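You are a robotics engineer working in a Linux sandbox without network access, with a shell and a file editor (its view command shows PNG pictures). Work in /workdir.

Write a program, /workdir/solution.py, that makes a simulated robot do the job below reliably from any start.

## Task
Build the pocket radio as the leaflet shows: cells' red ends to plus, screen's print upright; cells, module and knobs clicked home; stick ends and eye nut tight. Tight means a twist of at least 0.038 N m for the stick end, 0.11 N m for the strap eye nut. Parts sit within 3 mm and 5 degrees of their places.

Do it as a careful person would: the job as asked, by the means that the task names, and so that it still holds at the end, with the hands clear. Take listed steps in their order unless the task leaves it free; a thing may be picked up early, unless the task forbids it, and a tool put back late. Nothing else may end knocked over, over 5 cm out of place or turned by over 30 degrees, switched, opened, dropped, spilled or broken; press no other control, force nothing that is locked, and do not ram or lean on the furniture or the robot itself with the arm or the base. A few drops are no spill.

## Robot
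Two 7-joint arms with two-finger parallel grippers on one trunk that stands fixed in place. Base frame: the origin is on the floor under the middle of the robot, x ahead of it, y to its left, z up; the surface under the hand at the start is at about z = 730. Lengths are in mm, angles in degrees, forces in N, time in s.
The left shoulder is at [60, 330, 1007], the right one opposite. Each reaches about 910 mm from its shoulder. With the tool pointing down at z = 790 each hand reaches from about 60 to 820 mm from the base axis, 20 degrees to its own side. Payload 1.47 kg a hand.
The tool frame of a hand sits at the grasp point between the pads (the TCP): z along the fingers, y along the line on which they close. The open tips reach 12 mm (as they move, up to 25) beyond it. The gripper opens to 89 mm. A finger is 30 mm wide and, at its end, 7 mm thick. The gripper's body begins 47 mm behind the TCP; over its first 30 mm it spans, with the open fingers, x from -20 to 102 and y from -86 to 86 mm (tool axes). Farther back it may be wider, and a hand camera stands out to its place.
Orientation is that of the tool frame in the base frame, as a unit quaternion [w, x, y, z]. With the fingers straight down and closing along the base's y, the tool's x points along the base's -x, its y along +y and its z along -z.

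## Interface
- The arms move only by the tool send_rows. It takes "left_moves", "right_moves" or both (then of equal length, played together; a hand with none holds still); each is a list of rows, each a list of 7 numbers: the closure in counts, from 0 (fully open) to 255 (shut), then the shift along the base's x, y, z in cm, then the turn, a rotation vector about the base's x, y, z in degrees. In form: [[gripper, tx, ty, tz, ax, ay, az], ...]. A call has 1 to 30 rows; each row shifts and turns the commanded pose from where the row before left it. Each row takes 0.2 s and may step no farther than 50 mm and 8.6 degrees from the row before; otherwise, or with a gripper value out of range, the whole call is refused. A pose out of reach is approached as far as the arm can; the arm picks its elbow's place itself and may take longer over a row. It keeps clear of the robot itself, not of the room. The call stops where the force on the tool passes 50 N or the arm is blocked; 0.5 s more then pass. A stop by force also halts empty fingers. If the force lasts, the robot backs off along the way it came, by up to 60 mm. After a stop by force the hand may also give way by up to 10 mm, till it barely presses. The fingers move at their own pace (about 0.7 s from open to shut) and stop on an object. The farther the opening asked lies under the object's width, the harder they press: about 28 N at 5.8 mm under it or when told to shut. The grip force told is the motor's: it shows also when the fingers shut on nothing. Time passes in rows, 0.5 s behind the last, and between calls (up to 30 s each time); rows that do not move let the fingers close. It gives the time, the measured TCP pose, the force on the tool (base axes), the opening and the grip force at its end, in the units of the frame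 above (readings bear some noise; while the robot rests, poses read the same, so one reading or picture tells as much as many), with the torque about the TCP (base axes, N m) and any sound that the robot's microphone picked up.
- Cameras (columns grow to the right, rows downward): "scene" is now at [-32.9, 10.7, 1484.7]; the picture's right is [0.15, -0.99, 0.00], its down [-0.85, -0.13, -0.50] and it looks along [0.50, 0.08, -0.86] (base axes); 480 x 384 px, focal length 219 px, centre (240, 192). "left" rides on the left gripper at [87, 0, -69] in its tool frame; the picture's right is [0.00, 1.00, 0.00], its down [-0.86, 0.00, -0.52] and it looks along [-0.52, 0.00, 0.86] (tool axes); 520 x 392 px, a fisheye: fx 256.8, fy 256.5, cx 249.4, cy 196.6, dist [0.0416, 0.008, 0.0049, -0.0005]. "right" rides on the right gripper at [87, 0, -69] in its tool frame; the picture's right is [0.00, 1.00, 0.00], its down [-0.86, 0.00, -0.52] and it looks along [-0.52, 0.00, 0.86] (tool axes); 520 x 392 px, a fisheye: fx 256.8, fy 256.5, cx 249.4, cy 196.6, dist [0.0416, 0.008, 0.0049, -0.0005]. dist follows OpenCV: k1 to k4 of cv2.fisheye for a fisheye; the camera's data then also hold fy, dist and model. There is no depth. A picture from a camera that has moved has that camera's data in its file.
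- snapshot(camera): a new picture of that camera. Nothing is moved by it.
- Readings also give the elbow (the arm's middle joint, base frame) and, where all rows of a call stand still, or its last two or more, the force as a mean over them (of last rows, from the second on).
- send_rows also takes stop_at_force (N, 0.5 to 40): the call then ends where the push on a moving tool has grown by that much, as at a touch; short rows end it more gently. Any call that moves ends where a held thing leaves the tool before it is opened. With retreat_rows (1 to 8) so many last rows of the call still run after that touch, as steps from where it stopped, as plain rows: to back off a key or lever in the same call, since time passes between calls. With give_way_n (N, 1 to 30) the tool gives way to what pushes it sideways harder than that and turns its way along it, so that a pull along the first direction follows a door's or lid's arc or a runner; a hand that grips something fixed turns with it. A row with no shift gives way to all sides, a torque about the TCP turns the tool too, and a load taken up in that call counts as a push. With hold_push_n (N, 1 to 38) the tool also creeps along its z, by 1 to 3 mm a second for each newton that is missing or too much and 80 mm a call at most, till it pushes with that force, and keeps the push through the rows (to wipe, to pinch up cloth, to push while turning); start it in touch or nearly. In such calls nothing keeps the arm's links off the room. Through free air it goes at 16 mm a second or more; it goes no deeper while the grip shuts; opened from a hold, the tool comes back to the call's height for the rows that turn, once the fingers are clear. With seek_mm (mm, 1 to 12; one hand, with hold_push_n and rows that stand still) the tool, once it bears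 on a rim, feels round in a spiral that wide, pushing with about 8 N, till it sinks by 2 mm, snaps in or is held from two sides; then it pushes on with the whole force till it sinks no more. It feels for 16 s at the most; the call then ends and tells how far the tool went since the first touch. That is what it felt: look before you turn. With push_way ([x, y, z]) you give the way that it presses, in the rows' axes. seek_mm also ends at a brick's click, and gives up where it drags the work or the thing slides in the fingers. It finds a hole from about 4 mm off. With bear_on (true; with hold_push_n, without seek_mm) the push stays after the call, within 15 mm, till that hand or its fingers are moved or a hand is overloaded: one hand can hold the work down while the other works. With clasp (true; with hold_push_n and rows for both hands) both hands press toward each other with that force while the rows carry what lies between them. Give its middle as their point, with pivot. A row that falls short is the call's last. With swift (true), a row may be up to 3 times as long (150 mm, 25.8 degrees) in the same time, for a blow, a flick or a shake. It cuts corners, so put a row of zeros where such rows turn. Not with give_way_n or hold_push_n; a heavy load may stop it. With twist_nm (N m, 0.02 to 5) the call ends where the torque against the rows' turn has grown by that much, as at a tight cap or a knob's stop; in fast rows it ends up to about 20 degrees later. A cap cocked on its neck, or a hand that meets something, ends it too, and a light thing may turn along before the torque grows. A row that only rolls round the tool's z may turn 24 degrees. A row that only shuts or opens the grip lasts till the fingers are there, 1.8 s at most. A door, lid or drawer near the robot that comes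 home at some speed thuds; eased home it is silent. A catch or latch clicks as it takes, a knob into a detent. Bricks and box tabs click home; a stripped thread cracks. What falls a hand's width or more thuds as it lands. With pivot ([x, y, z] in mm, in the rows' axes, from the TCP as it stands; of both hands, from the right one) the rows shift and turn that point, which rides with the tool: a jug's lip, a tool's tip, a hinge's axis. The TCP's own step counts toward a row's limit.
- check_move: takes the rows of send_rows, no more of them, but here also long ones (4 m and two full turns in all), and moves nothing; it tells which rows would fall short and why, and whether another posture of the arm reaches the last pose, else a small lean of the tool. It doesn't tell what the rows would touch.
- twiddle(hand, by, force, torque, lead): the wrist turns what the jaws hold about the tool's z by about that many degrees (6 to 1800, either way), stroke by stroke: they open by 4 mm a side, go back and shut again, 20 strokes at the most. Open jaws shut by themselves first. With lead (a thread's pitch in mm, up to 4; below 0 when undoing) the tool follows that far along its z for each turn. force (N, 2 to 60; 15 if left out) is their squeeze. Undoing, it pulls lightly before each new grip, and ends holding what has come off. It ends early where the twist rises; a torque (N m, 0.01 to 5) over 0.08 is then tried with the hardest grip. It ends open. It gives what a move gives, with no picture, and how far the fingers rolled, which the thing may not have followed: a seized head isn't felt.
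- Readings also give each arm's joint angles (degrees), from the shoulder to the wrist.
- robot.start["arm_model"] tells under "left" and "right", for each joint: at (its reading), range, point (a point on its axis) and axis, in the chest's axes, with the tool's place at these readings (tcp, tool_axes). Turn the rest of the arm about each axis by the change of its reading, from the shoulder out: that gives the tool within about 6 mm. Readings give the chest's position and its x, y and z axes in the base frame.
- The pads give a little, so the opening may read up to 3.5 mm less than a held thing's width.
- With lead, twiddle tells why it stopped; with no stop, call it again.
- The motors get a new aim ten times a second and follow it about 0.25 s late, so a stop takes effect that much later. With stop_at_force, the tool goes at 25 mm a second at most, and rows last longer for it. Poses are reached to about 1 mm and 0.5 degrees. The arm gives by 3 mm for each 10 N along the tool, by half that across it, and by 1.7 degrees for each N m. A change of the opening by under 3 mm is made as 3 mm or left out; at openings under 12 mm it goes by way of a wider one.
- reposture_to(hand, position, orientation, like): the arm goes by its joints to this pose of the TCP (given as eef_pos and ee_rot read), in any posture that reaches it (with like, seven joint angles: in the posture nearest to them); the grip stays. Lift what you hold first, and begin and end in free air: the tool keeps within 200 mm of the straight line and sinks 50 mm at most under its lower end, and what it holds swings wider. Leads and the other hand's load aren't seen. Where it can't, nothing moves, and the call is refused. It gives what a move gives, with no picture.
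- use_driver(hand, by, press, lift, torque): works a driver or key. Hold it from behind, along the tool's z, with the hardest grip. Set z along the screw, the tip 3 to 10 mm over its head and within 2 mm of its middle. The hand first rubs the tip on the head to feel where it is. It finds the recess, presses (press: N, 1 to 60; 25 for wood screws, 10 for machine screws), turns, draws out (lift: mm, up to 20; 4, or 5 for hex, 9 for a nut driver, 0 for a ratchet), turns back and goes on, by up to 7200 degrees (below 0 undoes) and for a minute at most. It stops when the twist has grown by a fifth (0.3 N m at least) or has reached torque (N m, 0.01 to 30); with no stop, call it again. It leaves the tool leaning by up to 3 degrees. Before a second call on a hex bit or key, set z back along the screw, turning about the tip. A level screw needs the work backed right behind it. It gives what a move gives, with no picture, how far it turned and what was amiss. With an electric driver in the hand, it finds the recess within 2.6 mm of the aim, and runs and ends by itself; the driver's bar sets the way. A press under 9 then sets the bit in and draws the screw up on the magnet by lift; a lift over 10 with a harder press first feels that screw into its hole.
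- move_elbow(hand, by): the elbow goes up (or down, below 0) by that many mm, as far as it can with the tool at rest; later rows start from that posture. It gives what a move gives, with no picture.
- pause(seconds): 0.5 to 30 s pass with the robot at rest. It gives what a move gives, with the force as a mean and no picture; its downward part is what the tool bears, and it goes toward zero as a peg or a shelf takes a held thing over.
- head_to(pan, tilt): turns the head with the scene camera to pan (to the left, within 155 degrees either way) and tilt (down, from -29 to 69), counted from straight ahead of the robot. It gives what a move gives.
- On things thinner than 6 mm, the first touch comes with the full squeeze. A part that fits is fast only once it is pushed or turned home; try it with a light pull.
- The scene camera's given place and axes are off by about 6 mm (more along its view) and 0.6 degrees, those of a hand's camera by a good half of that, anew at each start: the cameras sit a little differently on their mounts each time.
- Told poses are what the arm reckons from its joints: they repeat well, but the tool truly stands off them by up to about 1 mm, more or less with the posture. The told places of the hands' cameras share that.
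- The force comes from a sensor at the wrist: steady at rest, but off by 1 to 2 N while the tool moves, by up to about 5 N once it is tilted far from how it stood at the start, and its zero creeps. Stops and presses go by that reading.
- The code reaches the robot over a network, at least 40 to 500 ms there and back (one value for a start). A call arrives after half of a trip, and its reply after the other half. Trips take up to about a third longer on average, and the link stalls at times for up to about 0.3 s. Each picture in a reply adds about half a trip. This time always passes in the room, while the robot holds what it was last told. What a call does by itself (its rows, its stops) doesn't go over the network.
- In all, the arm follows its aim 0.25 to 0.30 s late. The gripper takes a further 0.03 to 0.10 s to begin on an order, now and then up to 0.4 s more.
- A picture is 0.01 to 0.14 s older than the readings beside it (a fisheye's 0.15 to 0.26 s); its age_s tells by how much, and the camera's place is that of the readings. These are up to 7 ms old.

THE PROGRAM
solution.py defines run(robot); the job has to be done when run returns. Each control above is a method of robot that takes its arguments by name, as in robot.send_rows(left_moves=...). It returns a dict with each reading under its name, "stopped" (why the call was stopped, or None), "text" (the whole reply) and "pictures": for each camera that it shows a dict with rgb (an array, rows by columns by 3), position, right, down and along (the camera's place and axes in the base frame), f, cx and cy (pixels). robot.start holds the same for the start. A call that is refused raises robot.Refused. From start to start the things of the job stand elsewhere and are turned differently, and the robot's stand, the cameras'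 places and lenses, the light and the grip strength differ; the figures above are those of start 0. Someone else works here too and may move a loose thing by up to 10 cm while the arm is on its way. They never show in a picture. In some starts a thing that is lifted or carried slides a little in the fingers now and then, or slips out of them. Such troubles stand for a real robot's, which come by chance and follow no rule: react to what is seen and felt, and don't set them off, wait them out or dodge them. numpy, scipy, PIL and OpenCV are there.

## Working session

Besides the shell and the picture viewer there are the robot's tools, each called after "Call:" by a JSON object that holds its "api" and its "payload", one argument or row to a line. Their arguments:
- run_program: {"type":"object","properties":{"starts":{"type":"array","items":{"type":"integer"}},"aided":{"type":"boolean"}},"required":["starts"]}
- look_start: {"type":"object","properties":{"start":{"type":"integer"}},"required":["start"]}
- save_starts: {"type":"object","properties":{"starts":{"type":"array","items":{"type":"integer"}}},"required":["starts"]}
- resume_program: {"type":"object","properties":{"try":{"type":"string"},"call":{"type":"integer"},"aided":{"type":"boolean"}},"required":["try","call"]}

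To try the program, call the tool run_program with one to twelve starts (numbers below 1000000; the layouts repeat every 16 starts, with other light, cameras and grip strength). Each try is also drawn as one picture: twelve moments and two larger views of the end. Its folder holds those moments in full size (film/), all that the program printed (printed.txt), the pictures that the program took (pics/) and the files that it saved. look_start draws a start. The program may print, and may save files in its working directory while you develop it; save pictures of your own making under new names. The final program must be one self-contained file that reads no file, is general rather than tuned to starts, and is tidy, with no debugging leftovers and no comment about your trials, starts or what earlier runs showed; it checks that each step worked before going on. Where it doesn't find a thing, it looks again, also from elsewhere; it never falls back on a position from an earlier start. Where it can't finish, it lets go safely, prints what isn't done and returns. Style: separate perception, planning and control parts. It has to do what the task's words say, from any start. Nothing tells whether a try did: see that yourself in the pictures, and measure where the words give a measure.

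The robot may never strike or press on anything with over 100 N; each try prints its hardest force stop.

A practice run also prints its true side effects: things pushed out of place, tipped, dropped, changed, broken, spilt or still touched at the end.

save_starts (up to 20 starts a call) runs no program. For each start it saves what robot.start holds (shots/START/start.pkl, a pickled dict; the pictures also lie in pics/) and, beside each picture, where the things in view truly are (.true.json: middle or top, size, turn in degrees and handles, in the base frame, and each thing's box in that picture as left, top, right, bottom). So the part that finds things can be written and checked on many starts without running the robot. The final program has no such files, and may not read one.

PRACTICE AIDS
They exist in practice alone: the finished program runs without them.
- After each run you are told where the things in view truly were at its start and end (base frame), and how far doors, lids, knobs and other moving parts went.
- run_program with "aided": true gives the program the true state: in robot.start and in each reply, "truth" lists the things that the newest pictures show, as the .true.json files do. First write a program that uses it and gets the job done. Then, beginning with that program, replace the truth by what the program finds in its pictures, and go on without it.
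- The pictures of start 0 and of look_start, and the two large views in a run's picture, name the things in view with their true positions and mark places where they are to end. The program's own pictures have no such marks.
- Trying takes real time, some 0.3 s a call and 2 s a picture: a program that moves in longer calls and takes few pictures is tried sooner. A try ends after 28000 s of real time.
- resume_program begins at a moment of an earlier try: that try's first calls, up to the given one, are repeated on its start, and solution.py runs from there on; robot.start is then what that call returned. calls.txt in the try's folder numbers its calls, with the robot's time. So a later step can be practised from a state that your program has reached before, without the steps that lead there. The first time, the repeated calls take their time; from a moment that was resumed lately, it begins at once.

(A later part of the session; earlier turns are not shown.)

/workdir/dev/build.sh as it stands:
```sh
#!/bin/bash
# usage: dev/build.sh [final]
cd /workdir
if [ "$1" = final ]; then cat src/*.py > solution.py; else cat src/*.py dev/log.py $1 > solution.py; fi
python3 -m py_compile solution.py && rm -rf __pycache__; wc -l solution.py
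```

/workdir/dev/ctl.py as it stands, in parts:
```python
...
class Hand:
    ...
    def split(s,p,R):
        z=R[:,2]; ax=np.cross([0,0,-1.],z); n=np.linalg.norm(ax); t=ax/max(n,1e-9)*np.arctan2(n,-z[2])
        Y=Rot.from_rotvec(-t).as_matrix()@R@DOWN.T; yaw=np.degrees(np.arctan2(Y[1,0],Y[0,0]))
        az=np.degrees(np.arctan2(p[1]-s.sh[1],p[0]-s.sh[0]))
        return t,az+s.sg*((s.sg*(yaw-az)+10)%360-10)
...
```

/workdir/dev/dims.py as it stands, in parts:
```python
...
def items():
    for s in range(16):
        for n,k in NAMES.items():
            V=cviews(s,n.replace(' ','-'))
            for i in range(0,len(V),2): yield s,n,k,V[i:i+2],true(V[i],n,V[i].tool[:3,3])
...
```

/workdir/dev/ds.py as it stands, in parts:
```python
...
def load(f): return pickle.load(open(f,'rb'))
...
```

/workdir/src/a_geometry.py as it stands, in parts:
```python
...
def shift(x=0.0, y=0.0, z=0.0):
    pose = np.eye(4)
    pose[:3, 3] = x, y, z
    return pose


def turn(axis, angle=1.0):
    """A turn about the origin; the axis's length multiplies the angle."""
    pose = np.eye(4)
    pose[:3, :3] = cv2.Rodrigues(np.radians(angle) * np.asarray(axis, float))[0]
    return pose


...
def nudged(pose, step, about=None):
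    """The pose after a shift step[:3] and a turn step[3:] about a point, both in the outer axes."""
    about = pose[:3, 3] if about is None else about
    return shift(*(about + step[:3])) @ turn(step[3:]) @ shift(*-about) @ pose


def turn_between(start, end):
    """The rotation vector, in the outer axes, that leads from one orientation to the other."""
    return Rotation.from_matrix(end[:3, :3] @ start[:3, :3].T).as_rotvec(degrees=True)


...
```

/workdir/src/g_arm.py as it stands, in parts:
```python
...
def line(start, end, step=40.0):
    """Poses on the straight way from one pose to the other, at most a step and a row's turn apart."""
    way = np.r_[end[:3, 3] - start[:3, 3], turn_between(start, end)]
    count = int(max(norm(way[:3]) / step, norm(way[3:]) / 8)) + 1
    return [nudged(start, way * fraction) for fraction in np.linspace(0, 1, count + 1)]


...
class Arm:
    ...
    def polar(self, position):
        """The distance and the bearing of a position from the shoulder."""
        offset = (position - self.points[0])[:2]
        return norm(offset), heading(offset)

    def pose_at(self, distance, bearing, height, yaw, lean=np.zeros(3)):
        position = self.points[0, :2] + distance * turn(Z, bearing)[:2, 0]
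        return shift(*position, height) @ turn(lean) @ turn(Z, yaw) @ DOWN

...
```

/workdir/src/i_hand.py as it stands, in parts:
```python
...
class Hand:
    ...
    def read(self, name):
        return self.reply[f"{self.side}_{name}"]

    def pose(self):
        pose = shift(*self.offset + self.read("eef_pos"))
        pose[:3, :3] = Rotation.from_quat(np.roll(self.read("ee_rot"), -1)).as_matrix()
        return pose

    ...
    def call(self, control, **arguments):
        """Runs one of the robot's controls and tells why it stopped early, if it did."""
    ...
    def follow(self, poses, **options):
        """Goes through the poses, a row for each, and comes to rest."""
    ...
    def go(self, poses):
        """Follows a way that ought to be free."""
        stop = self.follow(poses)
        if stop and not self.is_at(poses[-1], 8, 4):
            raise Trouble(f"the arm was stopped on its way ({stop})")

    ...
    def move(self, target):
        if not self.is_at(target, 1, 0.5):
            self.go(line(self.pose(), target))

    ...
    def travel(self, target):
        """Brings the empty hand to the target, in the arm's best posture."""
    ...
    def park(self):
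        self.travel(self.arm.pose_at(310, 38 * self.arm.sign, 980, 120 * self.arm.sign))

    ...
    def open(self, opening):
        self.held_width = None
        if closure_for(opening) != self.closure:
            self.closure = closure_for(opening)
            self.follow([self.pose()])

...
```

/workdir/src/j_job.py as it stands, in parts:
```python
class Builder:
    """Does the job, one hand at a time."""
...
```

Call:
{"api": "run_program", "payload": {
  "starts": [32,34,38],
  "aided": true
}}

```text
start 32: the program crashed; ended at 609 s after 371 calls; force stops 0; side effects: none; picture: runs/012_start32/film.png
truly, at the start (base frame, mm): screen board middle [458.0, -280.0, 754.0], turned 98.0 degrees; throttle gimbal middle [339.0, -176.0, 765.0], turned 37.0 degrees; pitch gimbal middle [514.0, -119.0, 765.0], turned -16.0 degrees; radio face shell middle [438.0, 327.0, 760.0], turned 75.0 degrees; lithium cell middle [285.0, 190.0, 750.0], turned -115.0 degrees; lithium cell middle [270.0, 264.0, 750.0], turned 158.0 degrees; link module middle [437.0, -137.0, 754.0], turned -14.0 degrees; stick end middle [319.0, 385.0, 736.0], turned -107.0 degrees; trim knob middle [271.0, 117.0, 747.0], turned 38.0 degrees; stick end middle [273.0, 16.0, 747.0], turned 111.0 degrees; trim knob middle [275.0, -168.0, 747.0], turned 173.0 degrees; strap eye nut middle [327.0, 114.0, 749.0], turned -104.0 degrees; radio back shell middle [443.0, 25.0, 768.0], turned -90.0 degrees; radio building board middle [408.0, 25.0, 739.0], turned -90.0 degrees; radio leaflet middle [730.0, -17.0, 863.0], turned -96.0 degrees
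truly, at the end (base frame, mm): screen board middle [429.0, 26.0, 772.0], turned -90.0 degrees; throttle gimbal middle [471.0, 70.0, 768.0], turned 0.0 degrees; pitch gimbal middle [471.0, -18.0, 768.0], turned 0.0 degrees; radio face shell middle [441.0, 26.0, 770.0], turned -90.0 degrees; link module middle [477.0, 26.0, 757.0], turned 90.0 degrees; stick end middle [319.0, 385.0, 736.0], turned -107.0 degrees; trim knob middle [270.0, 117.0, 747.0], turned 38.0 degrees; stick end middle [272.0, 15.0, 747.0], turned 111.0 degrees; trim knob middle [274.0, -168.0, 747.0], turned 173.0 degrees; strap eye nut middle [325.0, 114.0, 749.0], turned -104.0 degrees; radio building board middle [407.0, 25.0, 739.0], turned -90.0 degrees; radio back shell middle [441.0, 26.0, 768.0], turned -90.0 degrees; scrap tray middle [638.0, 340.0, 742.0], turned -90.0 degrees; radio leaflet middle [730.0, -17.0, 863.0], turned -96.0 degrees
face shell: the fingers closed to 46.1 mm instead of 42.
face shell: the fingers closed to 46.1 mm instead of 42.
Traceback (most recent call last):
  File "solution.py", line 1844, in run
    _run(_Rec(robot)); _log('END cpu %.0f' % _tm.process_time())
    ~~~~^^^^^^^^^^^^^
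  File "solution.py", line 1768, in run
    builder.build(remaining[0])
    ~~~~~~~~~~~~~^^^^^^^^^^^^^^
  File "solution.py", line 1748, in build
    plan = planner.plan(self.locate(step), step)
                        ~~~~~~~~~~~^^^^^^
  File "solution.py", line 1819, in wrapper
    r = f(*a, **k); after(r, *a); return r
  File "solution.py", line 1557, in locate
    world.review(views, suspect)
    ~~~~~~~~~~~~^^^^^^^^^^^^^^^^
  File "solution.py", line 842, in review
    self.search(views, suspect.middle, (140, 140), hints)
    ~~~~~~~~~~~^^^^^^^^^^^^^^^^^^^^^^^^^^^^^^^^^^^^^^^^^^
  File "solution.py", line 1819, in wrapper
    r = f(*a, **k); after(r, *a); return r
  File "solution.py", line 860, in search
    count -= fit.score > kind.sure + 0.13
TypeError: numpy boolean subtract, the `-` operator, is not supported, use the bitwise_xor, the `^` operator, or the logical_xor function instead.

start 34: the program crashed; ended at 537 s after 303 calls; force stops 0; side effects: none; picture: runs/012_start34/film.png
truly, at the start (base frame, mm): screen board middle [359.0, -299.0, 754.0], turned -118.0 degrees; throttle gimbal middle [540.0, -373.0, 754.0], turned -2.0 degrees; pitch gimbal middle [526.0, -192.0, 765.0], turned -56.0 degrees; radio face shell middle [451.0, 272.0, 760.0], turned -117.0 degrees; lithium cell middle [267.0, 86.0, 750.0], turned 149.0 degrees; lithium cell middle [293.0, 216.0, 750.0], turned 78.0 degrees; link module middle [288.0, -181.0, 754.0], turned 29.0 degrees; stick end middle [398.0, 85.0, 747.0], turned 99.0 degrees; trim knob middle [367.0, 110.0, 747.0], turned -165.0 degrees; stick end middle [408.0, -133.0, 747.0], turned 31.0 degrees; trim knob middle [329.0, 57.0, 747.0], turned 65.0 degrees; strap eye nut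 middle [440.0, -264.0, 749.0], turned -145.0 degrees; radio back shell middle [443.0, -25.0, 768.0], turned -90.0 degrees; radio building board middle [408.0, -25.0, 739.0], turned -90.0 degrees; radio leaflet middle [709.0, -117.0, 863.0], turned -83.0 degrees; scrap tray middle [638.0, 290.0, 742.0], turned -90.0 degrees
truly, at the end (base frame, mm): screen board middle [430.0, -25.0, 772.0], turned -90.0 degrees; throttle gimbal middle [472.0, 19.0, 768.0], turned 0.0 degrees; pitch gimbal middle [472.0, -69.0, 768.0], turned -90.0 degrees; radio face shell middle [443.0, -25.0, 768.0], turned -90.0 degrees; stick end middle [398.0, 85.0, 747.0], turned 99.0 degrees; trim knob middle [367.0, 110.0, 747.0], turned -165.0 degrees; stick end middle [408.0, -133.0, 747.0], turned 31.0 degrees; trim knob middle [329.0, 57.0, 747.0], turned 65.0 degrees; strap eye nut middle [440.0, -264.0, 749.0], turned -145.0 degrees; radio back shell middle [443.0, -25.0, 768.0], turned -90.0 degrees; radio building board middle [408.0, -25.0, 739.0], turned -90.0 degrees; radio leaflet middle [709.0, -117.0, 863.0], turned -83.0 degrees
Traceback (most recent call last):
  File "solution.py", line 1844, in run
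    _run(_Rec(robot)); _log('END cpu %.0f' % _tm.process_time())
    ~~~~^^^^^^^^^^^^^
  File "solution.py", line 1768, in run
    builder.build(remaining[0])
    ~~~~~~~~~~~~~^^^^^^^^^^^^^^
  File "solution.py", line 1748, in build
    plan = planner.plan(self.locate(step), step)
                        ~~~~~~~~~~~^^^^^^
  File "solution.py", line 1819, in wrapper
    r = f(*a, **k); after(r, *a); return r
  File "solution.py", line 1557, in locate
    world.review(views, suspect)
    ~~~~~~~~~~~~^^^^^^^^^^^^^^^^
  File "solution.py", line 842, in review
    self.search(views, suspect.middle, (140, 140), hints)
    ~~~~~~~~~~~^^^^^^^^^^^^^^^^^^^^^^^^^^^^^^^^^^^^^^^^^^
  File "solution.py", line 1819, in wrapper
    r = f(*a, **k); after(r, *a); return r
  File "solution.py", line 860, in search
    count -= fit.score > kind.sure + 0.13
TypeError: numpy boolean subtract, the `-` operator, is not supported, use the bitwise_xor, the `^` operator, or the logical_xor function instead.

start 38: the program crashed; ended at 610 s after 305 calls; force stops 0; side effects: none; picture: runs/012_start38/film.png
truly, at the start (base frame, mm): screen board middle [360.0, -271.0, 754.0], turned -87.0 degrees; throttle gimbal middle [581.0, -318.0, 765.0], turned 38.0 degrees; pitch gimbal middle [597.0, -112.0, 765.0], turned -81.0 degrees; radio face shell middle [534.0, 241.0, 760.0], turned 69.0 degrees; lithium cell middle [351.0, 322.0, 739.0], turned -28.0 degrees; lithium cell middle [354.0, 57.0, 750.0], turned -77.0 degrees; link module middle [279.0, -122.0, 747.0], turned 103.0 degrees; stick end middle [448.0, -155.0, 747.0], turned -103.0 degrees; trim knob middle [335.0, 122.0, 747.0], turned 33.0 degrees; stick end middle [466.0, 81.0, 747.0], turned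 -69.0 degrees; trim knob middle [458.0, -188.0, 747.0], turned 169.0 degrees; strap eye nut middle [443.0, 112.0, 749.0], turned -118.0 degrees; radio back shell middle [493.0, -25.0, 768.0], turned -90.0 degrees; radio building board middle [458.0, -25.0, 739.0], turned -90.0 degrees; radio leaflet middle [770.0, -56.0, 863.0], turned -87.0 degrees; scrap tray middle [688.0, 290.0, 742.0], turned -90.0 degrees
truly, at the end (base frame, mm): screen board middle [481.0, -24.0, 772.0], turned -90.0 degrees; throttle gimbal middle [522.0, 20.0, 768.0], turned 0.0 degrees; pitch gimbal middle [597.0, -112.0, 765.0], turned -81.0 degrees; radio face shell middle [534.0, 241.0, 760.0], turned 69.0 degrees; lithium cell middle [451.0, -62.0, 755.0], turned -90.0 degrees; lithium cell middle [451.0, 13.0, 755.0], turned -90.0 degrees; link module middle [529.0, -25.0, 757.0], turned 90.0 degrees; stick end middle [449.0, -156.0, 747.0], turned -21.0 degrees; trim knob middle [335.0, 122.0, 747.0], turned 33.0 degrees; trim knob middle [458.0, -188.0, 747.0], turned 169.0 degrees; strap eye nut middle [440.0, 113.0, 749.0], turned 162.0 degrees; radio back shell middle [493.0, -25.0, 768.0], turned -90.0 degrees; radio leaflet middle [770.0, -56.0, 863.0], turned -87.0 degrees; radio building board middle [458.0, -25.0, 739.0], turned -90.0 degrees; scrap tray middle [688.0, 290.0, 742.0], turned -90.0 degrees
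Traceback (most recent call last):
  File "solution.py", line 1844, in run
    _run(_Rec(robot)); _log('END cpu %.0f' % _tm.process_time())
    ~~~~^^^^^^^^^^^^^
  File "solution.py", line 1768, in run
    builder.build(remaining[0])
    ~~~~~~~~~~~~~^^^^^^^^^^^^^^
  File "solution.py", line 1748, in build
    plan = planner.plan(self.locate(step), step)
                        ~~~~~~~~~~~^^^^^^
  File "solution.py", line 1819, in wrapper
    r = f(*a, **k); after(r, *a); return r
  File "solution.py", line 1557, in locate
    world.review(views, suspect)
    ~~~~~~~~~~~~^^^^^^^^^^^^^^^^
  File "solution.py", line 842, in review
    self.search(views, suspect.middle, (140, 140), hints)
    ~~~~~~~~~~~^^^^^^^^^^^^^^^^^^^^^^^^^^^^^^^^^^^^^^^^^^
  File "solution.py", line 1819, in wrapper
    r = f(*a, **k); after(r, *a); return r
  File "solution.py", line 860, in search
    count -= fit.score > kind.sure + 0.13
TypeError: numpy boolean subtract, the `-` operator, is not supported, use the bitwise_xor, the `^` operator, or the logical_xor function instead.
```

```bash
cd /workdir; cut -c1-190 runs/012_start32/log.txt
```

```text
8 #4 shell [429.7  27.2] 0.69
13 #7 shell [445.6  28.7] 0.75
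21 #15 cal [443.1  25.4 741. ] -0.07 30 [ 4.6 -0.9  0.2]
43 #28 shell [438.  28.] 0.78
52 #36 cal [443.2  25.6 741. ] -0.10 30 [-0.4 -1.4 -1.4]
65 #45 survey kn0.90 ce0.89 fa0.87 kn0.83 th0.83 pi0.83 ce0.82 sc0.74 li0.71 ey0.68 st0.68 st0.59 lacking [] cpu 11
79 #50 LEFT CELL p21 cell [285.1 189.4 750.2] y-25 t0 sc0.78 | err [ 0.1 -0.6  0.2] y-115.0 t9
87 #53     hover p22 [ 0.4  0.3 -0. ] cell [285.4 189.7 750.2] y-25 t0 sc0.90 | err [ 0.4 -0.3  0.2] y-115.0 t9
94 #58       align [-0.3  0.3 -1.2] [-0.   0.1 -0. ]
95 #59     took left builds open +14 w 18.0 off [-0.5  0.2  1.2] [ 19. -13.  16. 170.   9.  22. -90.]
100 #62      check_hold p23 d [ 0.4 -0.1  0.1] [-0.   0.6  0. ] cell [400.2  61.7 778.4] y-0 t1 sc0.79 | err [0.2 0.7 0.4] y-90.0 t8
100 #62      aim p23 d [-0.3  0.2  0.1] [-0.  -0.  -0.2] shell [442.8  25.6 767.8] y-0 t0 sc0.84
104 #66       align [-0.5  0.3  0.7] [ 0.3 -0.4 -0.1]
108 #69       send 3 at [401.4, 63.9, 780.7] F [0.1, 0.4, -0.3] T [0.02, 0.0, 0.03] w 18.0   stopped in row 3 (left hand): TOUCH
108 #69       height 6.4 [0.2 0.6]
108 #69       height 6.4 [0.2 0.6]
110 #70       send 22 at [402.0, 62.6, 774.1] F [-6.5, 5.0, 20.8] T [0.0, 0.13, 0.02] w 18.0 snap  
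113 #71       send 1.5 at [401.0, 63.5, 774.3] F [0.3, -0.1, 0.8] T [-0.08, -0.01, 0.0] w 18.0   
124 #80      confirm p25 d [0.5 0.4 0. ] [-0.9  0.2 -0.5] cell [401.7  63.3 755. ] y-1 t1 sc0.88 | err [-0.3  0.3  0. ] y-91.0 t8
131 #86 RIGHT CELL p27 cell [270.3 264.7 750.3] y-111 t1 sc0.93 | err [0.3 0.7 0.3] y158.0 t9
142 #91     hover p28 [-1.2  0.1 -1.4] cell [269.2 264.8 748.9] y-112 t2 sc0.90 | err [-0.8  0.8 -1.1] y158.0 t9
147 #94     took left builds open +14 w 18.0 off [-1.3  0.3 -0.4] [ 17. -23.   1. 178.   0.  26.  -4.]
154 #97      check_hold p29 d [ 1.7  0.2 -0.7] [0.  2.3 0. ] cell [401.4 -10.6 777.5] y-0 t2 sc0.77 | err [0.4 0.4 0.5] y-90.0 t10
154 #97      aim p29 d [0.1 0.6 0.1] [-0.  -0.   0.4] shell [443.2  26.1 767.8] y0 t0 sc0.81
158 #101       align [ 0.7 -0.4  0.4] [ 0.2 -0.1  0.5]
159 #102       send 3 at [401.6, -13.1, 788.3] F [-0.1, 0.5, 0.4] T [-0.05, 0.0, 0.01] w 18.0   stopped in row 3 (left hand): TOUCH
159 #102       height 13.1 [ 0.6 -0.3]
172 #103       send 8 4 at [401.4, -12.7, 780.3] F [-0.6, 0.7, 1.7] T [-0.05, 0.06, 0.07] w 18.0   stopped in row 8 (left hand): it sank and bears again, or is held from two sides; the comma
174 #104       send 1.5 at [401.3, -12.7, 780.3] F [0.1, 0.2, 0.5] T [-0.04, 0.05, 0.08] w 18.0   
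174 #104       height 5.1 [ 0.2 -0.3]
176 #105       send 22 at [401.3, -13.1, 779.1] F [-6.8, 7.4, 20.7] T [0.14, 0.21, 0.14] w 18.0   
178 #106       send 1.5 at [401.2, -12.8, 779.3] F [-0.2, 0.2, 0.5] T [-0.04, 0.07, 0.11] w 18.0   
180 #107       send 30 at [401.5, -15.1, 773.4] F [-9.2, 8.5, 26.7] T [0.1, 0.21, 0.18] w 18.0   
183 #108       send 1.5 at [401.3, -13.9, 773.8] F [-1.8, -1.9, 0.6] T [-0.1, 0.07, 0.13] w 18.0   
183 #108       height -1.4 [ 0.1 -1.5]
197 #117      confirm p31 d [ 0.9 -0.7  1.2] [ 3.5 -0.1 -0.1] cell [402.  -12.8 756.2] y-0 t3 sc0.69 | err [ 1.  -0.8 -4.8] y-92.0 t15
204 #123      mark 11.86 [0. 0. 1.]
204 #123      mark 5.50 [0. 0. 1.]
204 #123 LINK MODULE p33 link module [ 437.4 -136.5  753. ] y76 t2 sc0.71 | err [ 0.4  0.5 -1. ] y-14.0 t0
213 #128     hover p34 [ 0.3  0.9 -1. ] link module [ 437.7 -135.6  752. ] y76 t2 sc0.85 | err [ 0.7  1.4 -2. ] y-14.0 t0
222 #135     took left builds open +14 w 24.1 off [-1.3 -0.2 -0.3] [ 50.  38.   1.  96.   2.  46. -55.]
229 #138      check_hold p35 d [0.4 0.1 0.5] [ 0.1 -1.6 -0. ] link module [478.8  25.2 773.6] y-180 t1 sc0.95 | err [-1.2  0.2 -1.4] y90.0 t2
229 #138      aim p35 d [-0.4  0.7  0.1] [ 0. -0. -0.] shell [442.7  26.2 767.8] y-0 t0 sc0.82
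237 #145       send 3 at [476.9, 26.0, 782.5] F [0.2, -0.5, 1.4] T [-0.01, 0.01, 0.01] w 24.1   stopped in row 3 (left hand): TOUCH
237 #145       height 0.5 [-0.4  0.6]
237 #145       height 0.5 [-0.4  0.6]
240 #146       send 26 at [478.3, 25.6, 779.1] F [-9.1, 6.5, 24.1] T [0.14, 0.24, 0.08] w 24.1 snap  
242 #147       send 1.5 at [477.5, 25.9, 779.2] F [0.2, 0.3, 0.8] T [-0.16, -0.06, 0.03] w 24.1   
255 #156      confirm p37 d [-0.6 -0.7 -0.5] [-0.9  0.7 -0.6] link module [479.1  25.9 755.8] y179 t1 sc0.82 | err [ 0.1  0.9 -1.2] y90.0 t0
264 #163 SCREEN BOARD p39 screen board [ 458.2 -280.   754.3] y-172 t1 sc0.78 | err [0.2 0.  0.3] y98.0 t0
272 #166     hover p40 [ 0.1 -0.3 -0.9] screen board [ 458.3 -280.3  753.4] y-172 t0 sc0.82 | err [ 0.3 -0.3 -0.6] y98.0 t0
281 #172       align [-0.   0.9  0.1] [-0.1  0.4 -0.3]
282 #173     took right builds open +14 w 21.2 off [ 0.7  0.2 -0.1] [  8.  10.   2. 142.  -1.  30. -86.]
291 #176      check_hold p41 d [ 0.8 -0.3  0.3] [-0.1  0.3 -0.1] screen board [431.3  25.7 788.1] y0 t0 sc0.77 | err [ 0.3 -0.3  0.1] y-89.0 t2
291 #176      aim p41 d [-0.3  0.2  0. ] [ 0.   0.  -0.2] shell [442.8  25.6 767.8] y-0 t0 sc0.88
299 #183       send 3 at [430.5, 4.8, 788.7] F [0.6, -0.1, 0.2] T [0.07, 0.01, 0.02] w 21.2   stopped in row 4 (right hand): TOUCH
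299 #183       height 0.5 [-0.2 -0.4]
299 #183       height 0.5 [-0.2 -0.4]
313 #192      confirm p43 d [-0.8 -0.3  0.6] [0.1 0.  0.1] screen board [430.3  25.1 772.2] y-0 t0 sc0.76 | err [0.3 0.1 0.2] y-90.0 t0
321 #198 THROTTLE GIMBAL p45 throttle gimbal [ 339.4 -175.7  765.2] y37 t0 sc0.81 | err [0.4 0.3 0.2] y37.0 t0
333 #203     hover p46 [-0.1 -0.  -0. ] throttle gimbal [ 339.3 -175.7  765.2] y36 t0 sc0.89 | err [0.3 0.3 0.2] y37.0 t0
341 #208       align [ 0.1 -0.8 -0.1] [-0.1 -0.4  0. ]
343 #209     took right builds open +14 w 46.1 off [0.6 0.6 0.1] [ 29.  -6.  -0. 160.  -1.  25.  83.]
348 #212      check_hold p47 d [-0.7 -0.1  0.6] [-0.1 -0.8  0. ] throttle gimbal [471.4  71.2 787.4] y0 t1 sc0.80 | err [ 0.4  1.2 -0.6] y0.0 t1
348 #212      aim p47 d [-1.3 -0.1  0. ] [-0.  0. -0.] shell [441.9  25.3 767.8] y-0 t0 sc0.81
357 #219       send 3 at [471.6, 68.1, 785.9] F [0.3, 0.0, -0.2] T [0.02, 0.03, 0.0] w 46.1   stopped in row 4 (right hand): TOUCH
357 #219       height -0.0 [-0.5  0. ]
357 #219       height -0.0 [-0.5  0. ]
371 #228      confirm p49 d [-0.1 -1.   0.4] [-0.1 -0.2 -0.2] throttle gimbal [471.9  68.4 768.4] y-0 t0 sc0.84 | err [0.9 0.4 0.4] y0.0 t0
378 #234 PITCH GIMBAL p51 pitch gimbal [ 514.1 -118.6  765.1] y-16 t0 sc0.84 | err [0.1 0.4 0.1] y-16.0 t0
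391 #239     hover p52 [ 0.4  0.1 -0. ] pitch gimbal [ 514.5 -118.5  765.1] y-16 t0 sc0.90 | err [0.5 0.5 0.1] y-16.0 t0
399 #244       align [ 0.3  0.3 -0.9] [0.1 0.3 0.1]
401 #245     took right builds open +14 w 46.1 off [-0.1 -0.1  0.8] [ 26.  22.  -1. 121.   1.  37. 130.]
405 #248      check_hold p53 d [-0.4 -0.   0.2] [ 0.  -0.2  0.1] pitch gimbal [471.3 -18.5 787.9] y-0 t0 sc0.80 | err [ 0.3  0.5 -0.1] y-1.0 t1
405 #248      aim p53 d [-0.5 -0.   0. ] [-0.   0.   0.1] shell [442.6  25.4 767.8] y-0 t0 sc0.79
410 #252       align [-0.1 -0.5 -0.8] [-0.3 -0.2 -0.2]
414 #255       send 3 at [472.1, -18.4, 785.0] F [0.3, -0.1, -0.2] T [0.04, 0.06, 0.0] w 46.1   stopped in row 4 (right hand): TOUCH
414 #255       height 0.1 [-0.2  0.4]
414 #255       height 0.1 [-0.2  0.4]
428 #264      confirm p55 d [-0.1 -0.6  0.2] [-0.9 -0.2 -0.8] pitch gimbal [471.9 -18.8 768.2] y-1 t1 sc0.82 | err [-0.1  0.2  0.2] y0.0 t0
438 #271 FACE SHELL p57 face shell [438.  327.5 759.9] y165 t0 sc0.96 | err [-0.   0.5 -0.1] y75.0 t0
446 #276     hover p58 [-0.2 -0.2 -0.3] face shell [437.8 327.3 759.6] y165 t0 sc0.77 | err [-0.2  0.3 -0.4] y75.0 t0
455 #283 !!! the fingers closed to 46.1 mm instead of 42
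465 #292 FACE SHELL p60 face shell [436.7 327.8 760.2] y164 t0 sc0.95 | err [-0.3  0.8  0.2] y75.0 t0
473 #297     hover p61 [-0.2 -0.  -0.2] face shell [436.5 327.8 760. ] y165 t0 sc0.80 | err [-0.5  0.8 -0. ] y75.0 t0
480 #302       align [ 0.3 -0.7 -0.5] [0.2 0.2 0. ]
482 #303 !!! the fingers closed to 46.1 mm instead of 42
491 #312 FACE SHELL p63 face shell [436.1 327.9 759.9] y164 t0 sc0.96 | err [ 0.1 -0.1 -0.1] y74.0 t0
500 #317     hover p64 [-0.2 -0.1 -0.1] face shell [435.9 327.8 759.8] y164 t0 sc0.87 | err [-0.1 -0.2 -0.2] y74.0 t0
506 #322       align [ 0.5  0.6 -0.9] [ 0.  -0.2 -0. ]
508 #323     took left builds open +14 w 29.9 off [ 0.2 -0.5  0.8] [ -1.  -2.  -0. 153.  -0.  29. -16.]
516 #326      check_hold p65 d [-0.5  0.   2.5] [-0.1 -4.8  0.1] face shell [445.3  23.7 796.6] y0 t5 sc0.92 | err [ 0.3  0.7 -0.4] y-90.0 t4
516 #326      aim p65 d [1.1 0.1 0. ] [0.  0.  0.3] shell [444.3  25.6 767.8] y0 t0 sc0.00
528 #335       send 3 at [470.6, 25.4, 807.2] F [0.2, 0.5, 0.6] T [-0.21, 0.1, 0.05] w 29.9   stopped in row 3 (left hand): TOUCH
528 #335       height 3.6 [ 1.3 -0.5]
545 #336       send 8 4 at [469.9, 27.0, 805.1] F [-11.5, -4.3, 10.6] T [-0.05, 0.25, -0.14] w 29.9   
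547 #337       send 1.5 at [470.6, 27.5, 806.0] F [-7.9, -7.5, 2.6] T [-0.27, 0.19, 0.03] w 29.9   
547 #337       height 2.5 [1.1 1.3]
548 #339      check_hold p66 d [ 0.2 -0.2 -0.1] [ 0.3  1.1 -0.1] face shell [450.1  33.4 799.5] y1 t1 sc0.90 | err [ 0.1  0.4 -0.5] y-89.0 t2
548 #339      aim p66 d [ 1.5 -0.1 -0. ] [0.  0.  0.5] shell [444.6  25.3 767.7] y0 t0 sc0.00
552 #342       send 3 at [470.8, 25.4, 826.3] F [0.2, 1.0, 0.5] T [-0.14, 0.03, 0.02] w 29.9   stopped in row 4 (left hand): TOUCH
552 #342       height 22.9 [ 1.6 -0.3]
557 #343       send 8 4 at [468.1, 26.1, 806.0] F [1.9, 1.2, 0.6] T [-0.2, 0.07, -0.06] w 29.9   stopped in row 8 (left hand): it sank and bears again, or is held from two sides; the command
560 #344       send 1.5 at [468.2, 25.8, 805.8] F [1.1, 1.1, 2.0] T [-0.2, 0.13, -0.05] w 29.9   
560 #344       height 2.7 [-1.5 -0.2]
561 #346      check_hold p67 d [-0.1  0.  -0. ] [ 0.2 -0.1  0.1] face shell [441.7  25.1 799.8] y0 t1 sc0.91 | err [ 0.7  0.1 -0.2] y-90.0 t1
561 #346      aim p67 d [0. 0. 0.] [0. 0. 0.] shell [443.1  25.4 767.8] y-0 t0 sc0.00
565 #350       align [-0.   0.6 -0.4] [-0.2  0.  -0.3]
571 #354       send 3 at [468.9, 25.7, 807.4] F [0.4, 0.5, 0.4] T [-0.14, 0.12, 0.01] w 29.9   stopped in row 4 (left hand): TOUCH
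571 #354       height 4.0 [-0.2  0.1]
589 #355       send 8 4 at [467.6, 27.0, 804.4] F [3.1, -4.6, 8.4] T [-0.05, 0.0, 0.81] w 30.4   
591 #356       send 1.5 at [467.4, 27.1, 804.6] F [4.3, -6.4, 1.3] T [-0.12, -0.17, 0.77] w 30.4   
591 #356       height 0.7 [-0.7  1.4]
601 #365      confirm p69 d [-1.9  0.9  2.1] [-1.   0.7 -0.5] face shell [441.5  26.6 770.1] y-1 t1 sc0.96 | err [0.5 0.6 0.1] y-90.0 t1
```

```bash
cd /workdir && grep -v -e align -e hover -e took runs/012_start34/log.txt | cut -c1-150 | grep -v -e 'send 1.5' -e ' aim ' | tail -n +6 | awk '!s[$0]++' | cut -d' ' -f1,3- | tr -s ' ' | head -50; echo; grep -v -e align -e hover runs/012_start38/log.txt | cut -c1-165 | grep -v -e 'send 1.5' -e ' aim ' | awk '!s[$0]++' | cut -d' ' -f1,3- | tr -s ' '| sed -n '5p;18,60p'
```

```text
72 survey kn0.92 kn0.90 fa0.88 ce0.88 sc0.83 pi0.86 li0.78 ce0.80 th0.75 st0.69 st0.67 ey0.59 lacking [] cpu 13
88 LEFT CELL p21 cell [266.8 86.4 749.9] y-120 t1 sc0.87 | err [-0.2 0.4 -0.1] y149.0 t9
116 check_hold p23 d [ 0.8 0.1 -0.8] [-0. 2.1 -0.1] cell [400.9 13.7 777.1] y-0 t2 sc0.74 | err [-0.1 -0.3 0.1] y-90.0 t8
124 send 3 at [401.8, 12.0, 783.1] F [-0.1, 0.1, -0.4] T [0.14, -0.01, 0.02] w 18.0 stopped in row 3 (left hand): TOUCH
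124 height 7.9 [ 0.7 -0.8]
126 send 22 at [401.9, 11.8, 775.0] F [-8.0, 7.5, 21.5] T [0.22, 0.15, 0.01] w 18.0 snap 
145 confirm p25 d [ 0.5 -0.5 -0.4] [-0.4 0.1 0. ] cell [401.8 12.4 754.6] y-0 t0 sc0.87 | err [ 0.8 0.4 -0.4] y-90.0 t9
153 RIGHT CELL p27 cell [293.5 215.6 750.1] y168 t0 sc0.78 | err [ 0.5 -0.4 0.1] y78.0 t9
178 check_hold p29 d [ 0.6 0. -0.7] [ 0. 1.3 -0.1] cell [400.8 -60.9 778. ] y0 t1 sc0.77 | err [-0.2 0.1 1. ] y-90.0 t12
184 send 3 at [400.8, -64.1, 786.9] F [0.0, -0.4, -0.4] T [0.06, 0.0, 0.02] w 18.0 stopped in row 3 (left hand): TOUCH
184 height 12.9 [-0.3 -0.6]
192 send 8 4 at [402.0, -62.5, 778.3] F [0.0, -0.7, 0.5] T [0.06, -0.03, 0.0] w 18.0 stopped in row 8 (left hand): it sank and bears agai
194 height 4.2 [0.8 0.8]
196 send 22 at [401.9, -63.9, 772.2] F [-6.5, 6.9, 22.2] T [0.24, 0.1, 0.05] w 18.0 snap 
215 confirm p31 d [0.2 0.1 0. ] [ 0. 0. -0.4] cell [401.4 -62. 755. ] y-0 t0 sc0.87 | err [0.4 0. 0. ] y-91.0 t10
223 mark 3.79 [-0. -0. 1.]
223 mark 9.58 [-0. -0. 1.]
223 LINK MODULE p33 link module [ 287.9 -180.8 753.3] y119 t0 sc0.76 | err [-0.1 0.2 -0.7] y29.0 t0
250 check_hold p35 d [-0.6 0. 0.9] [-0. 0.6 -0. ] link module [479. -24.3 773.6] y-180 t1 sc0.93 | err [-1. -0.3 -1.4] y90.0 t0
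260 send 3 at [478.4, -24.9, 781.9] F [-0.1, -0.6, 0.6] T [0.08, -0.05, 0.01] w 24.0 stopped in row 4 (left hand): TOUCH
260 height 0.4 [-0.6 -0.2]
262 send 26 at [480.4, -25.4, 776.1] F [-7.3, 5.9, 23.3] T [0.32, 0.11, -0.02] w 24.0 snap 
278 confirm p37 d [-0.2 -0.6 -0.6] [-0.9 0.1 0.2] link module [478.9 -24.2 755.8] y-180 t1 sc0.80 | err [-0.1 -0.2 -1.2] y90.0 t0
290 SCREEN BOARD p39 screen board [ 359.4 -298.5 754.2] y-28 t1 sc0.80 | err [0.4 0.5 0.2] y-118.0 t0
319 check_hold p41 d [0.4 0. 0.5] [-0. -0.2 -0.2] screen board [430.9 -25.2 789.2] y0 t0 sc0.70 | err [-0.1 0.8 0.2] y-90.0 t0
325 send 3 at [431.2, -3.6, 787.5] F [-0.7, -0.7, 1.2] T [0.02, -0.04, 0.02] w 21.2 stopped in row 4 (right hand): TOUCH
325 height 0.2 [0. 0.6]
338 confirm p43 d [-0.1 0.7 0.3] [ 0. 0.2 -0. ] screen board [431.2 -23.9 772. ] y-0 t0 sc0.76 | err [ 0.2 0.1 -0. ] y-90.0 t0
346 THROTTLE GIMBAL p45 throttle gimbal [ 540.3 -372.4 754. ] y-3 t0 sc0.85 | err [0.3 0.6 0. ] y-2.0 t0
375 check_hold p47 d [-0.4 0.1 0.2] [ 0. -0.7 0. ] throttle gimbal [472.2 19.7 787.8] y-0 t1 sc0.80 | err [ 0.2 0.7 -1.2] y0.0 t0
385 send 3 at [472.4, 19.5, 785.5] F [-0.3, -0.2, 0.2] T [0.14, -0.09, 0.02] w 46.0 stopped in row 4 (right hand): TOUCH
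385 height -0.3 [-0. 0.2]
401 confirm p49 d [-0.2 -0.2 -0.2] [-0.2 -0.1 -0.2] throttle gimbal [472. 19.3 767.8] y-0 t0 sc0.83 | err [ 0. 0.3 -0.2] y0.0 t0
409 PITCH GIMBAL p51 pitch gimbal [ 526.3 -191.3 765. ] y34 t0 sc0.90 | err [0.3 0.7 0. ] y-56.0 t0
440 check_hold p53 d [-0.3 -0. 0.4] [-0. -1. 0.] pitch gimbal [471.4 -67.5 787.4] y0 t1 sc0.83 | err [ 0.4 0.5 -1.6] y-90.0 t1
450 send 3 at [472.0, -67.8, 785.6] F [-0.5, -0.4, 1.1] T [0.03, -0.08, 0.0] w 46.0 stopped in row 4 (right hand): TOUCH
450 height -0.1 [-0.2 1.1]
466 confirm p55 d [ 0.2 -0.1 -0.3] [-0.8 -0.5 -0.3] pitch gimbal [472.2 -68.3 767.7] y-0 t1 sc0.81 | err [ 0.2 0.7 -0.3] y-90.0 t0
477 FACE SHELL p57 face shell [451.4 272.2 759.5] y-27 t0 sc0.97 | err [ 0.4 0.2 -0.5] y-117.0 t0
496 check_hold p59 d [-0.1 0.3 -0. ] [-0.1 -0.2 -0.3] face shell [442.3 -25.2 799.6] y0 t0 sc0.86 | err [ 0.3 -0.2 -0.4] y-90.0 t0
510 send 3 at [467.1, -25.6, 801.8] F [-0.9, -0.5, 0.1] T [0.05, -0.19, 0.02] w 30.0 stopped in row 3 (left hand): TOUCH
510 height -0.2 [-0.3 -1. ]
523 confirm p61 d [-0.3 -0.6 -0.1] [ 0. -0.3 0.2] face shell [442.8 -25.1 767.9] y0 t0 sc0.96 | err [-0.2 -0.1 -0.1] y-90.0 t0

59 cal [492.8 -24.6 741. ] -0.29 30 [-1.3 1.3 2. ]
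171 RIGHT CELL p27 cell [351.5 322.1 738.9] y61 t1 sc0.91 | err [ 0.5 0.1 -0.1] y-28.0 t9
193 took left builds open +10 w 18.0 off [-0.1 0.6 -0.1] [ 3. -5. -1. 166. 0. 18. -28.]
200 check_hold p29 d [-0.2 0.1 -0.5] [ 0. -0.7 0.1] cell [451.2 -61.4 776.4] y0 t1 sc0.76 | err [-0.8 0.6 -0.6] y-90.0 t10
211 send 3 at [450.4, -61.4, 781.6] F [0.0, 0.1, -0.6] T [-0.06, -0.05, -0.01] w 18.0 stopped in row 3 (left hand): TOUCH
211 height 6.6 [-0.7 0.6]
214 send 22 at [451.3, -62.7, 775.0] F [-7.2, 8.0, 21.7] T [0.09, 0.08, -0.04] w 18.0 snap 
230 confirm p31 d [-0.1 0.2 0.3] [ 0. -1.6 -0.5] cell [451. -61.9 755.3] y-0 t2 sc0.88 | err [0. 0.1 0.3] y-90.0 t9
252 mark 0.13 [ 1. 0.2 -0. ]
259 mark 0.25 [ 0.2 -1. 0. ]
266 mark 3.35 [-1. -0.2 0. ]
266 LINK MODULE p36 link module [ 280.4 -121.3 746.7] y-168 t90 sc0.67 | err [ 1.4 0.7 -0.3] y103.0 t90
283 took left moves open +14 w 24.1 off [-1.7 0.6 -0.5] [ 72. 25. -3. 123. -25. 32. -78.]
297 check_hold p38 d [-1. 0.2 0.1] [-0. -0.9 0. ] link module [355. -92.1 846.8] y51 t20 sc0.85 | err [-0. -0.1 -2.2] y-43.0 t20
348 mark 0.41 [-0. -0. 1.]
348 mark 0.78 [-0. -0. 1.]
360 mark 4.74 [ 0.6 -0.8 -0. ]
360 LINK MODULE p43 link module [ 394.2 -140.9 753.3] y-55 t90 sc0.70 | err [-0.8 1.1 0.3] y-59.0 t90
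376 took left moves open +14 w 34.0 off [0.3 0.8 0.4] [54. 48. 1. 77. -2. 70. 0.]
385 check_hold p45 d [-0.1 0.2 0.4] [-0. 1.2 0. ] link module [364.9 -93.2 845.8] y143 t12 sc0.84 | err [-0.1 -0.2 -1.2] y54.0 t12
396 send 3 at [353.7, -103.7, 764.9] F [-0.4, 0.6, -0.2] T [0.01, -0.08, -0.09] w 34.0 stopped in row 19 (left hand): TOUCH
413 mark 1.24 [-0. 0. 1.]
413 mark 9.01 [-0. 0. 1.]
413 LINK MODULE p47 link module [361.5 -92. 753.3] y145 t0 sc0.78 | err [-0.5 0. -0.7] y56.0 t0
437 took left builds open +14 w 24.1 off [ 0.7 -0.4 0.1] [ 53. 25. 1. 117. -0. 37. 20.]
442 check_hold p49 d [-0.6 0.1 0.9] [0. 0.5 0. ] link module [527.2 -24.2 773.8] y180 t1 sc0.94 | err [-0.8 -0.2 -2.2] y90.0 t0
454 send 3 at [529.1, -24.3, 782.4] F [-0.7, 0.7, 0.8] T [-0.09, -0.08, 0.01] w 24.1 stopped in row 3 (left hand): TOUCH
454 height 0.5 [-0.6 0.2]
456 send 26 at [530.1, -25.5, 780.9] F [-10.7, 7.9, 25.3] T [0.14, 0.14, 0.02] w 24.1 snap 
474 confirm p51 d [-0.5 -0.6 -0.8] [-1.3 0.4 -0.6] link module [529. -24.1 755.6] y179 t1 sc0.83 | err [-0. 0.9 -1.4] y90.0 t0
486 SCREEN BOARD p53 screen board [ 360.4 -270.6 753.8] y3 t0 sc0.79 | err [ 0.4 0.4 -0.2] y-87.0 t0
502 took right builds open +14 w 21.1 off [-0.6 0.4 -0.4] [ -1. -5. 9. 163. 2. 23. -88.]
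508 check_hold p55 d [ 0.6 0. -0.2] [-0.1 0.3 -0. ] screen board [480.7 -23.3 788.8] y0 t0 sc0.77 | err [-0.3 0.7 -0.2] y-90.0 t0
519 send 3 at [480.3, -44.3, 788.3] F [0.2, -0.3, 1.3] T [-0.01, 0.09, 0.0] w 20.7 stopped in row 3 (right hand): TOUCH
519 height 0.4 [-0.6 0.8]
532 confirm p57 d [-0.6 0.8 0.5] [-0.1 0.4 -0. ] screen board [480.5 -23.7 772.2] y0 t0 sc0.76 | err [-0.5 0.3 0.2] y-90.0 t0
542 THROTTLE GIMBAL p59 throttle gimbal [ 581.3 -317.4 765.6] y38 t0 sc0.82 | err [0.3 0.6 0.6] y38.0 t0
566 took right builds open +14 w 45.9 off [ 0.2 0.9 -0.8] [ 2. 25. -1. 117. 1. 38. 52.]
572 check_hold p61 d [0. 0.1 0.4] [-0. -0.5 -0.1] throttle gimbal [522.7 20.4 787.2] y0 t0 sc0.81 | err [-0.3 0.4 -0.8] y0.0 t0
583 send 3 at [521.7, 20.4, 786.9] F [0.6, -0.3, 0.7] T [0.03, 0.09, -0.01] w 45.9 stopped in row 4 (right hand): TOUCH
583 height 0.2 [-0.4 0.7]
600 confirm p63 d [-0.2 0.4 0.4] [ 0.1 -0.1 0.3] throttle gimbal [521.8 19.9 768.4] y0 t0 sc0.84 | err [-0.2 -0.1 0.4] y0.0 t0
```

```bash
cd /workdir && sed -n '/^266/,/^413/p' runs/012_start38/log.txt | cut -c1-250; sed -n '150,175p' runs/012_start38/calls.txt | tr '\n' ';'; python3 - <<'E'
import pickle,glob
for f in sorted(glob.glob('/workdir/runs/012_start38/snap_0[34]*.pkl'))[7:16]:
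    d=pickle.load(open(f,'rb')); s=d['state']; print(f[-35:],s['left_eef_pos'],s['left_ee_rot'],s['left_joint angles'],{k:v for k,v in s.items() if not k.startswith(('left','right','chest','head','clock'))})
E
```

```text
266 #139      mark 3.35 [-1.  -0.2  0. ]
266 #139 LINK MODULE p36 link module [ 280.4 -121.3  746.7] y-168 t90 sc0.67 | err [ 1.4  0.7 -0.3] y103.0 t90
270 #142     hover p37 [1.  0.6 0. ] link module [ 281.3 -120.6  746.7] y-166 t90 sc0.70 | err [ 2.3  1.4 -0.3] y103.0 t90
282 #148       align [0.5 0.3 0.9] [0.1 0.4 0.1]
283 #149     took left moves open +14 w 24.1 off [-1.7  0.6 -0.5] [ 72.  25.  -3. 123. -25.  32. -78.]
297 #153      check_hold p38 d [-1.   0.2  0.1] [-0.  -0.9  0. ] link module [355.  -92.1 846.8] y51 t20 sc0.85 | err [-0.  -0.1 -2.2] y-43.0 t20
348 #172      mark 0.41 [-0. -0.  1.]
348 #172      mark 0.78 [-0. -0.  1.]
360 #176      mark 4.74 [ 0.6 -0.8 -0. ]
360 #176 LINK MODULE p43 link module [ 394.2 -140.9  753.3] y-55 t90 sc0.70 | err [-0.8  1.1  0.3] y-59.0 t90
364 #179     hover p44 [ 0.1  0.1 -0. ] link module [ 394.3 -140.7  753.3] y-55 t90 sc0.74 | err [-0.7  1.3  0.3] y-59.0 t90
374 #184       align [-0.4 -0.7 -0.3] [ 0.3 -0.2 -0.3]
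376 #185     took left moves open +14 w 34.0 off [0.3 0.8 0.4] [54. 48.  1. 77. -2. 70.  0.]
385 #188      check_hold p45 d [-0.1  0.2  0.4] [-0.   1.2  0. ] link module [364.9 -93.2 845.8] y143 t12 sc0.84 | err [-0.1 -0.2 -1.2] y54.0 t12
396 #190       send 3 at [353.7, -103.7, 764.9] F [-0.4, 0.6, -0.2] T [0.01, -0.08, -0.09] w 34.0   stopped in row 19 (left hand): TOUCH
413 #199      mark 1.24 [-0.  0.  1.]
150 285.4 s send_rows;151 293.1 s send_rows;152 296.7 s send_rows;153 297.2 s snapshot;154 301.4 s send_rows;155 307.6 s send_rows;156 314.5 s send_rows;157 317.5 s send_rows;158 318.8 s send_rows;159 320.2 s send_rows;160 321.7 s send_rows;161 328.6 s reposture_to;162 330.1 s send_rows;163 331.7 s send_rows;164 332.1 s snapshot;165 334.3 s send_rows;166 334.8 s snapshot;167 341.5 s send_rows;168 344.2 s reposture_to;169 345.8 s send_rows;170 346.2 s snapshot;171 348.4 s send_rows;172 348.8 s snapshot;173 355.3 s send_rows;174 358.1 s reposture_to;175 359.9 s send_rows;/012_start38/snap_037_left_view.pkl [260.9, -125.7, 797.7] [0.131, -0.106, 0.986, 0.014] [73.0, 19.6, -2.4, 123.2, -23.6, 37.8, -78.1] {'stopped': None}
/012_start38/snap_038_left_view.pkl [350.3, -101.5, 858.2] [-0.316, 0.803, 0.273, 0.426] [45.2, 64.9, 55.9, 72.1, -79.0, 128.7, 135.3] {'stopped': None}
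/012_start38/snap_039_left_view.pkl [355.7, -92.4, 837.8] [0.001, 0.298, 0.955, 0.002] [52.1, 18.2, 3.1, 116.2, -1.6, 45.7, -158.4] {'stopped': None}
/012_start38/snap_040_left_view.pkl [355.8, -91.8, 837.7] [0.003, -0.385, 0.923, 0.001] [63.4, 18.3, -8.8, 116.4, 3.5, 45.7, -82.1] {'stopped': None}
/012_start38/snap_041_left_view.pkl [394.2, -140.7, 837.9] [0.0, 0.3, 0.954, 0.001] [52.5, 28.5, 2.5, 100.3, -1.6, 51.2, -159.2] {'stopped': None}
/012_start38/snap_042_left_view.pkl [393.6, -141.2, 838.4] [0.002, -0.387, 0.922, 0.0] [64.3, 28.9, -11.0, 100.4, 6.5, 51.3, -83.9] {'stopped': None}
/012_start38/snap_043_left_view.pkl [407.3, -161.8, 803.8] [-0.062, 0.877, -0.462, -0.117] [54.4, 49.3, 0.6, 69.5, -0.7, 76.5, -0.3] {'stopped': None}
/012_start38/snap_044_left_view.pkl [404.2, -154.9, 798.7] [-0.06, 0.879, -0.46, -0.114] [54.0, 47.3, 1.1, 73.8, -1.0, 73.7, 0.0] {'stopped': None}
/012_start38/snap_045_left_view.pkl [357.2, -105.2, 858.0] [-0.283, 0.77, 0.346, 0.455] [56.9, 57.4, 32.2, 69.6, -64.0, 117.9, 140.3] {'stopped': None}
```

```bash
cd /workdir && cat > dev/exp1.py <<'E'

def run(robot):
    B=Builder(robot); R,L=B.hands['right'],B.hands['left']; R.park(); L.park()
    r=L.call(robot.reposture_to,hand='left',position=[350.3,-101.5,930],orientation=[-0.316,0.803,0.273,0.426],like=[45.2,64.9,55.9,72.1,-79.0,128.7,135.3])
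    L.move(shift(z=-72)@L.pose()); print(L.read('eef_pos'),L.read('joint angles'),L.read('elbow'))
    print(robot.check_move(left_moves=[[0,0,0,-3.5,0,0,0]]*2)['text'][:600])
    L.move(shift(z=-35)@L.pose()); print(L.read('eef_pos'),L.read('joint angles'),[l for l in L.reply['text'].split('\n') if not l.startswith(('left','right','chest','head'))])
    L.move(shift(z=80)@L.pose()); L.park()
    rng=np.random.default_rng(0); res={}
    def loop(H,t,size):
        b=H.arm.polar(t[:3,3])[1]; away=nudged(t,np.r_[turn(Z,b)[:3,:3]@[0,size,3],0,0,-size*.5*H.arm.sign*0+size*.5])
        H.go([H.pose(),away,away,t])
    for i in range(12):
        t=L.arm.pose_at(rng.uniform(430,690),rng.uniform(-45,-25),900,rng.uniform(0,220)); m=i%2
        L.travel(shift(z=5)@t)
        errs=[]
        for k in range(3):
            L.go(line(L.pose(),t)) if m==0 else loop(L,t,2.5)
            b=turn(Z,-L.arm.polar(t[:3,3])[1])[:3,:3]; errs.append(np.r_[b@(L.pose()-t)[:3,3],turn_between(t,L.pose())[2]])
        for k in range(2):
            t=shift(z=-6)@t; L.follow(line(L.pose(),t,2.5),stop_at_force=3); errs.append(np.r_[b@(L.pose()-t)[:3,3],turn_between(t,L.pose())[2]])
        res.setdefault(m,[]).append(errs)
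    np.set_printoptions(precision=2)
    for m in res: print(m,'rms (radial,tangential,z,yaw) per iteration\n',np.sqrt((np.array(res[m])**2).mean(0)),'\n max',np.abs(res[m]).max(0)[2:].ravel())
E
dev/build.sh dev/exp1.py
```

```text
1868 solution.py
```

Call:
{"api": "run_program", "payload": {
  "starts": [38],
  "aided": true
}}

```text
start 38: the program ran to its end; ended at 177 s after 93 calls; force stops 0; side effects: none; picture: runs/013_start38/film.png
truly, at the start (base frame, mm): screen board middle [360.0, -271.0, 754.0], turned -87.0 degrees; throttle gimbal middle [581.0, -318.0, 765.0], turned 38.0 degrees; pitch gimbal middle [597.0, -112.0, 765.0], turned -81.0 degrees; radio face shell middle [534.0, 241.0, 760.0], turned 69.0 degrees; lithium cell middle [351.0, 322.0, 739.0], turned -28.0 degrees; lithium cell middle [354.0, 57.0, 750.0], turned -77.0 degrees; link module middle [279.0, -122.0, 747.0], turned 103.0 degrees; stick end middle [448.0, -155.0, 747.0], turned -103.0 degrees; trim knob middle [335.0, 122.0, 747.0], turned 33.0 degrees; stick end middle [466.0, 81.0, 747.0], turned -69.0 degrees; trim knob middle [458.0, -188.0, 747.0], turned 169.0 degrees; strap eye nut middle [443.0, 112.0, 749.0], turned -118.0 degrees; radio back shell middle [493.0, -25.0, 768.0], turned -90.0 degrees; radio building board middle [458.0, -25.0, 739.0], turned -90.0 degrees; radio leaflet middle [770.0, -56.0, 863.0], turned -87.0 degrees; scrap tray middle [688.0, 290.0, 742.0], turned -90.0 degrees
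truly, at the end (base frame, mm): screen board middle [360.0, -271.0, 754.0], turned -87.0 degrees; throttle gimbal middle [581.0, -318.0, 765.0], turned 38.0 degrees; pitch gimbal middle [597.0, -112.0, 765.0], turned -81.0 degrees; radio face shell middle [534.0, 241.0, 760.0], turned 69.0 degrees; lithium cell middle [351.0, 322.0, 739.0], turned -28.0 degrees; lithium cell middle [354.0, 57.0, 750.0], turned -77.0 degrees; link module middle [279.0, -122.0, 747.0], turned 103.0 degrees; stick end middle [448.0, -155.0, 747.0], turned -103.0 degrees; trim knob middle [335.0, 122.0, 747.0], turned 33.0 degrees; stick end middle [466.0, 81.0, 747.0], turned -69.0 degrees; trim knob middle [458.0, -188.0, 747.0], turned 169.0 degrees; strap eye nut middle [443.0, 112.0, 749.0], turned -118.0 degrees; radio back shell middle [493.0, -25.0, 768.0], turned -90.0 degrees; radio building board middle [458.0, -25.0, 739.0], turned -90.0 degrees; radio leaflet middle [770.0, -56.0, 863.0], turned -87.0 degrees; scrap tray middle [688.0, 290.0, 742.0], turned -90.0 degrees
[350.3, -101.7, 857.7] [44.5, 65.9, 57.7, 72.0, -80.5, 129.7, 135.6] [227.9, 102.9, 1101.0]
every row is in reach
[349.9, -101.3, 823.4] [45.2, 68.7, 55.7, 71.7, -80.7, 127.2, 137.4] ['clock: 14.8']
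0 rms (radial,tangential,z,yaw) per iteration
 [[0.37 0.41 0.29 0.26]
 [0.32 0.37 0.19 0.23]
 [0.26 0.18 0.27 0.15]
 [0.21 0.56 0.3  0.2 ]
 [0.56 0.42 0.43 0.26]] 
 max [0.54 0.35 0.4  0.19 0.34 0.95 0.6  0.3  0.8  0.71 0.8  0.39]
1 rms (radial,tangential,z,yaw) per iteration
 [[0.49 0.5  0.37 0.22]
 [0.48 0.51 0.43 0.2 ]
 [0.24 0.36 0.4  0.18]
 [0.28 0.38 0.18 0.12]
 [0.46 0.56 0.34 0.23]] 
 max [0.39 0.61 0.6  0.37 0.36 0.63 0.3  0.17 0.77 0.9  0.5  0.43]
```

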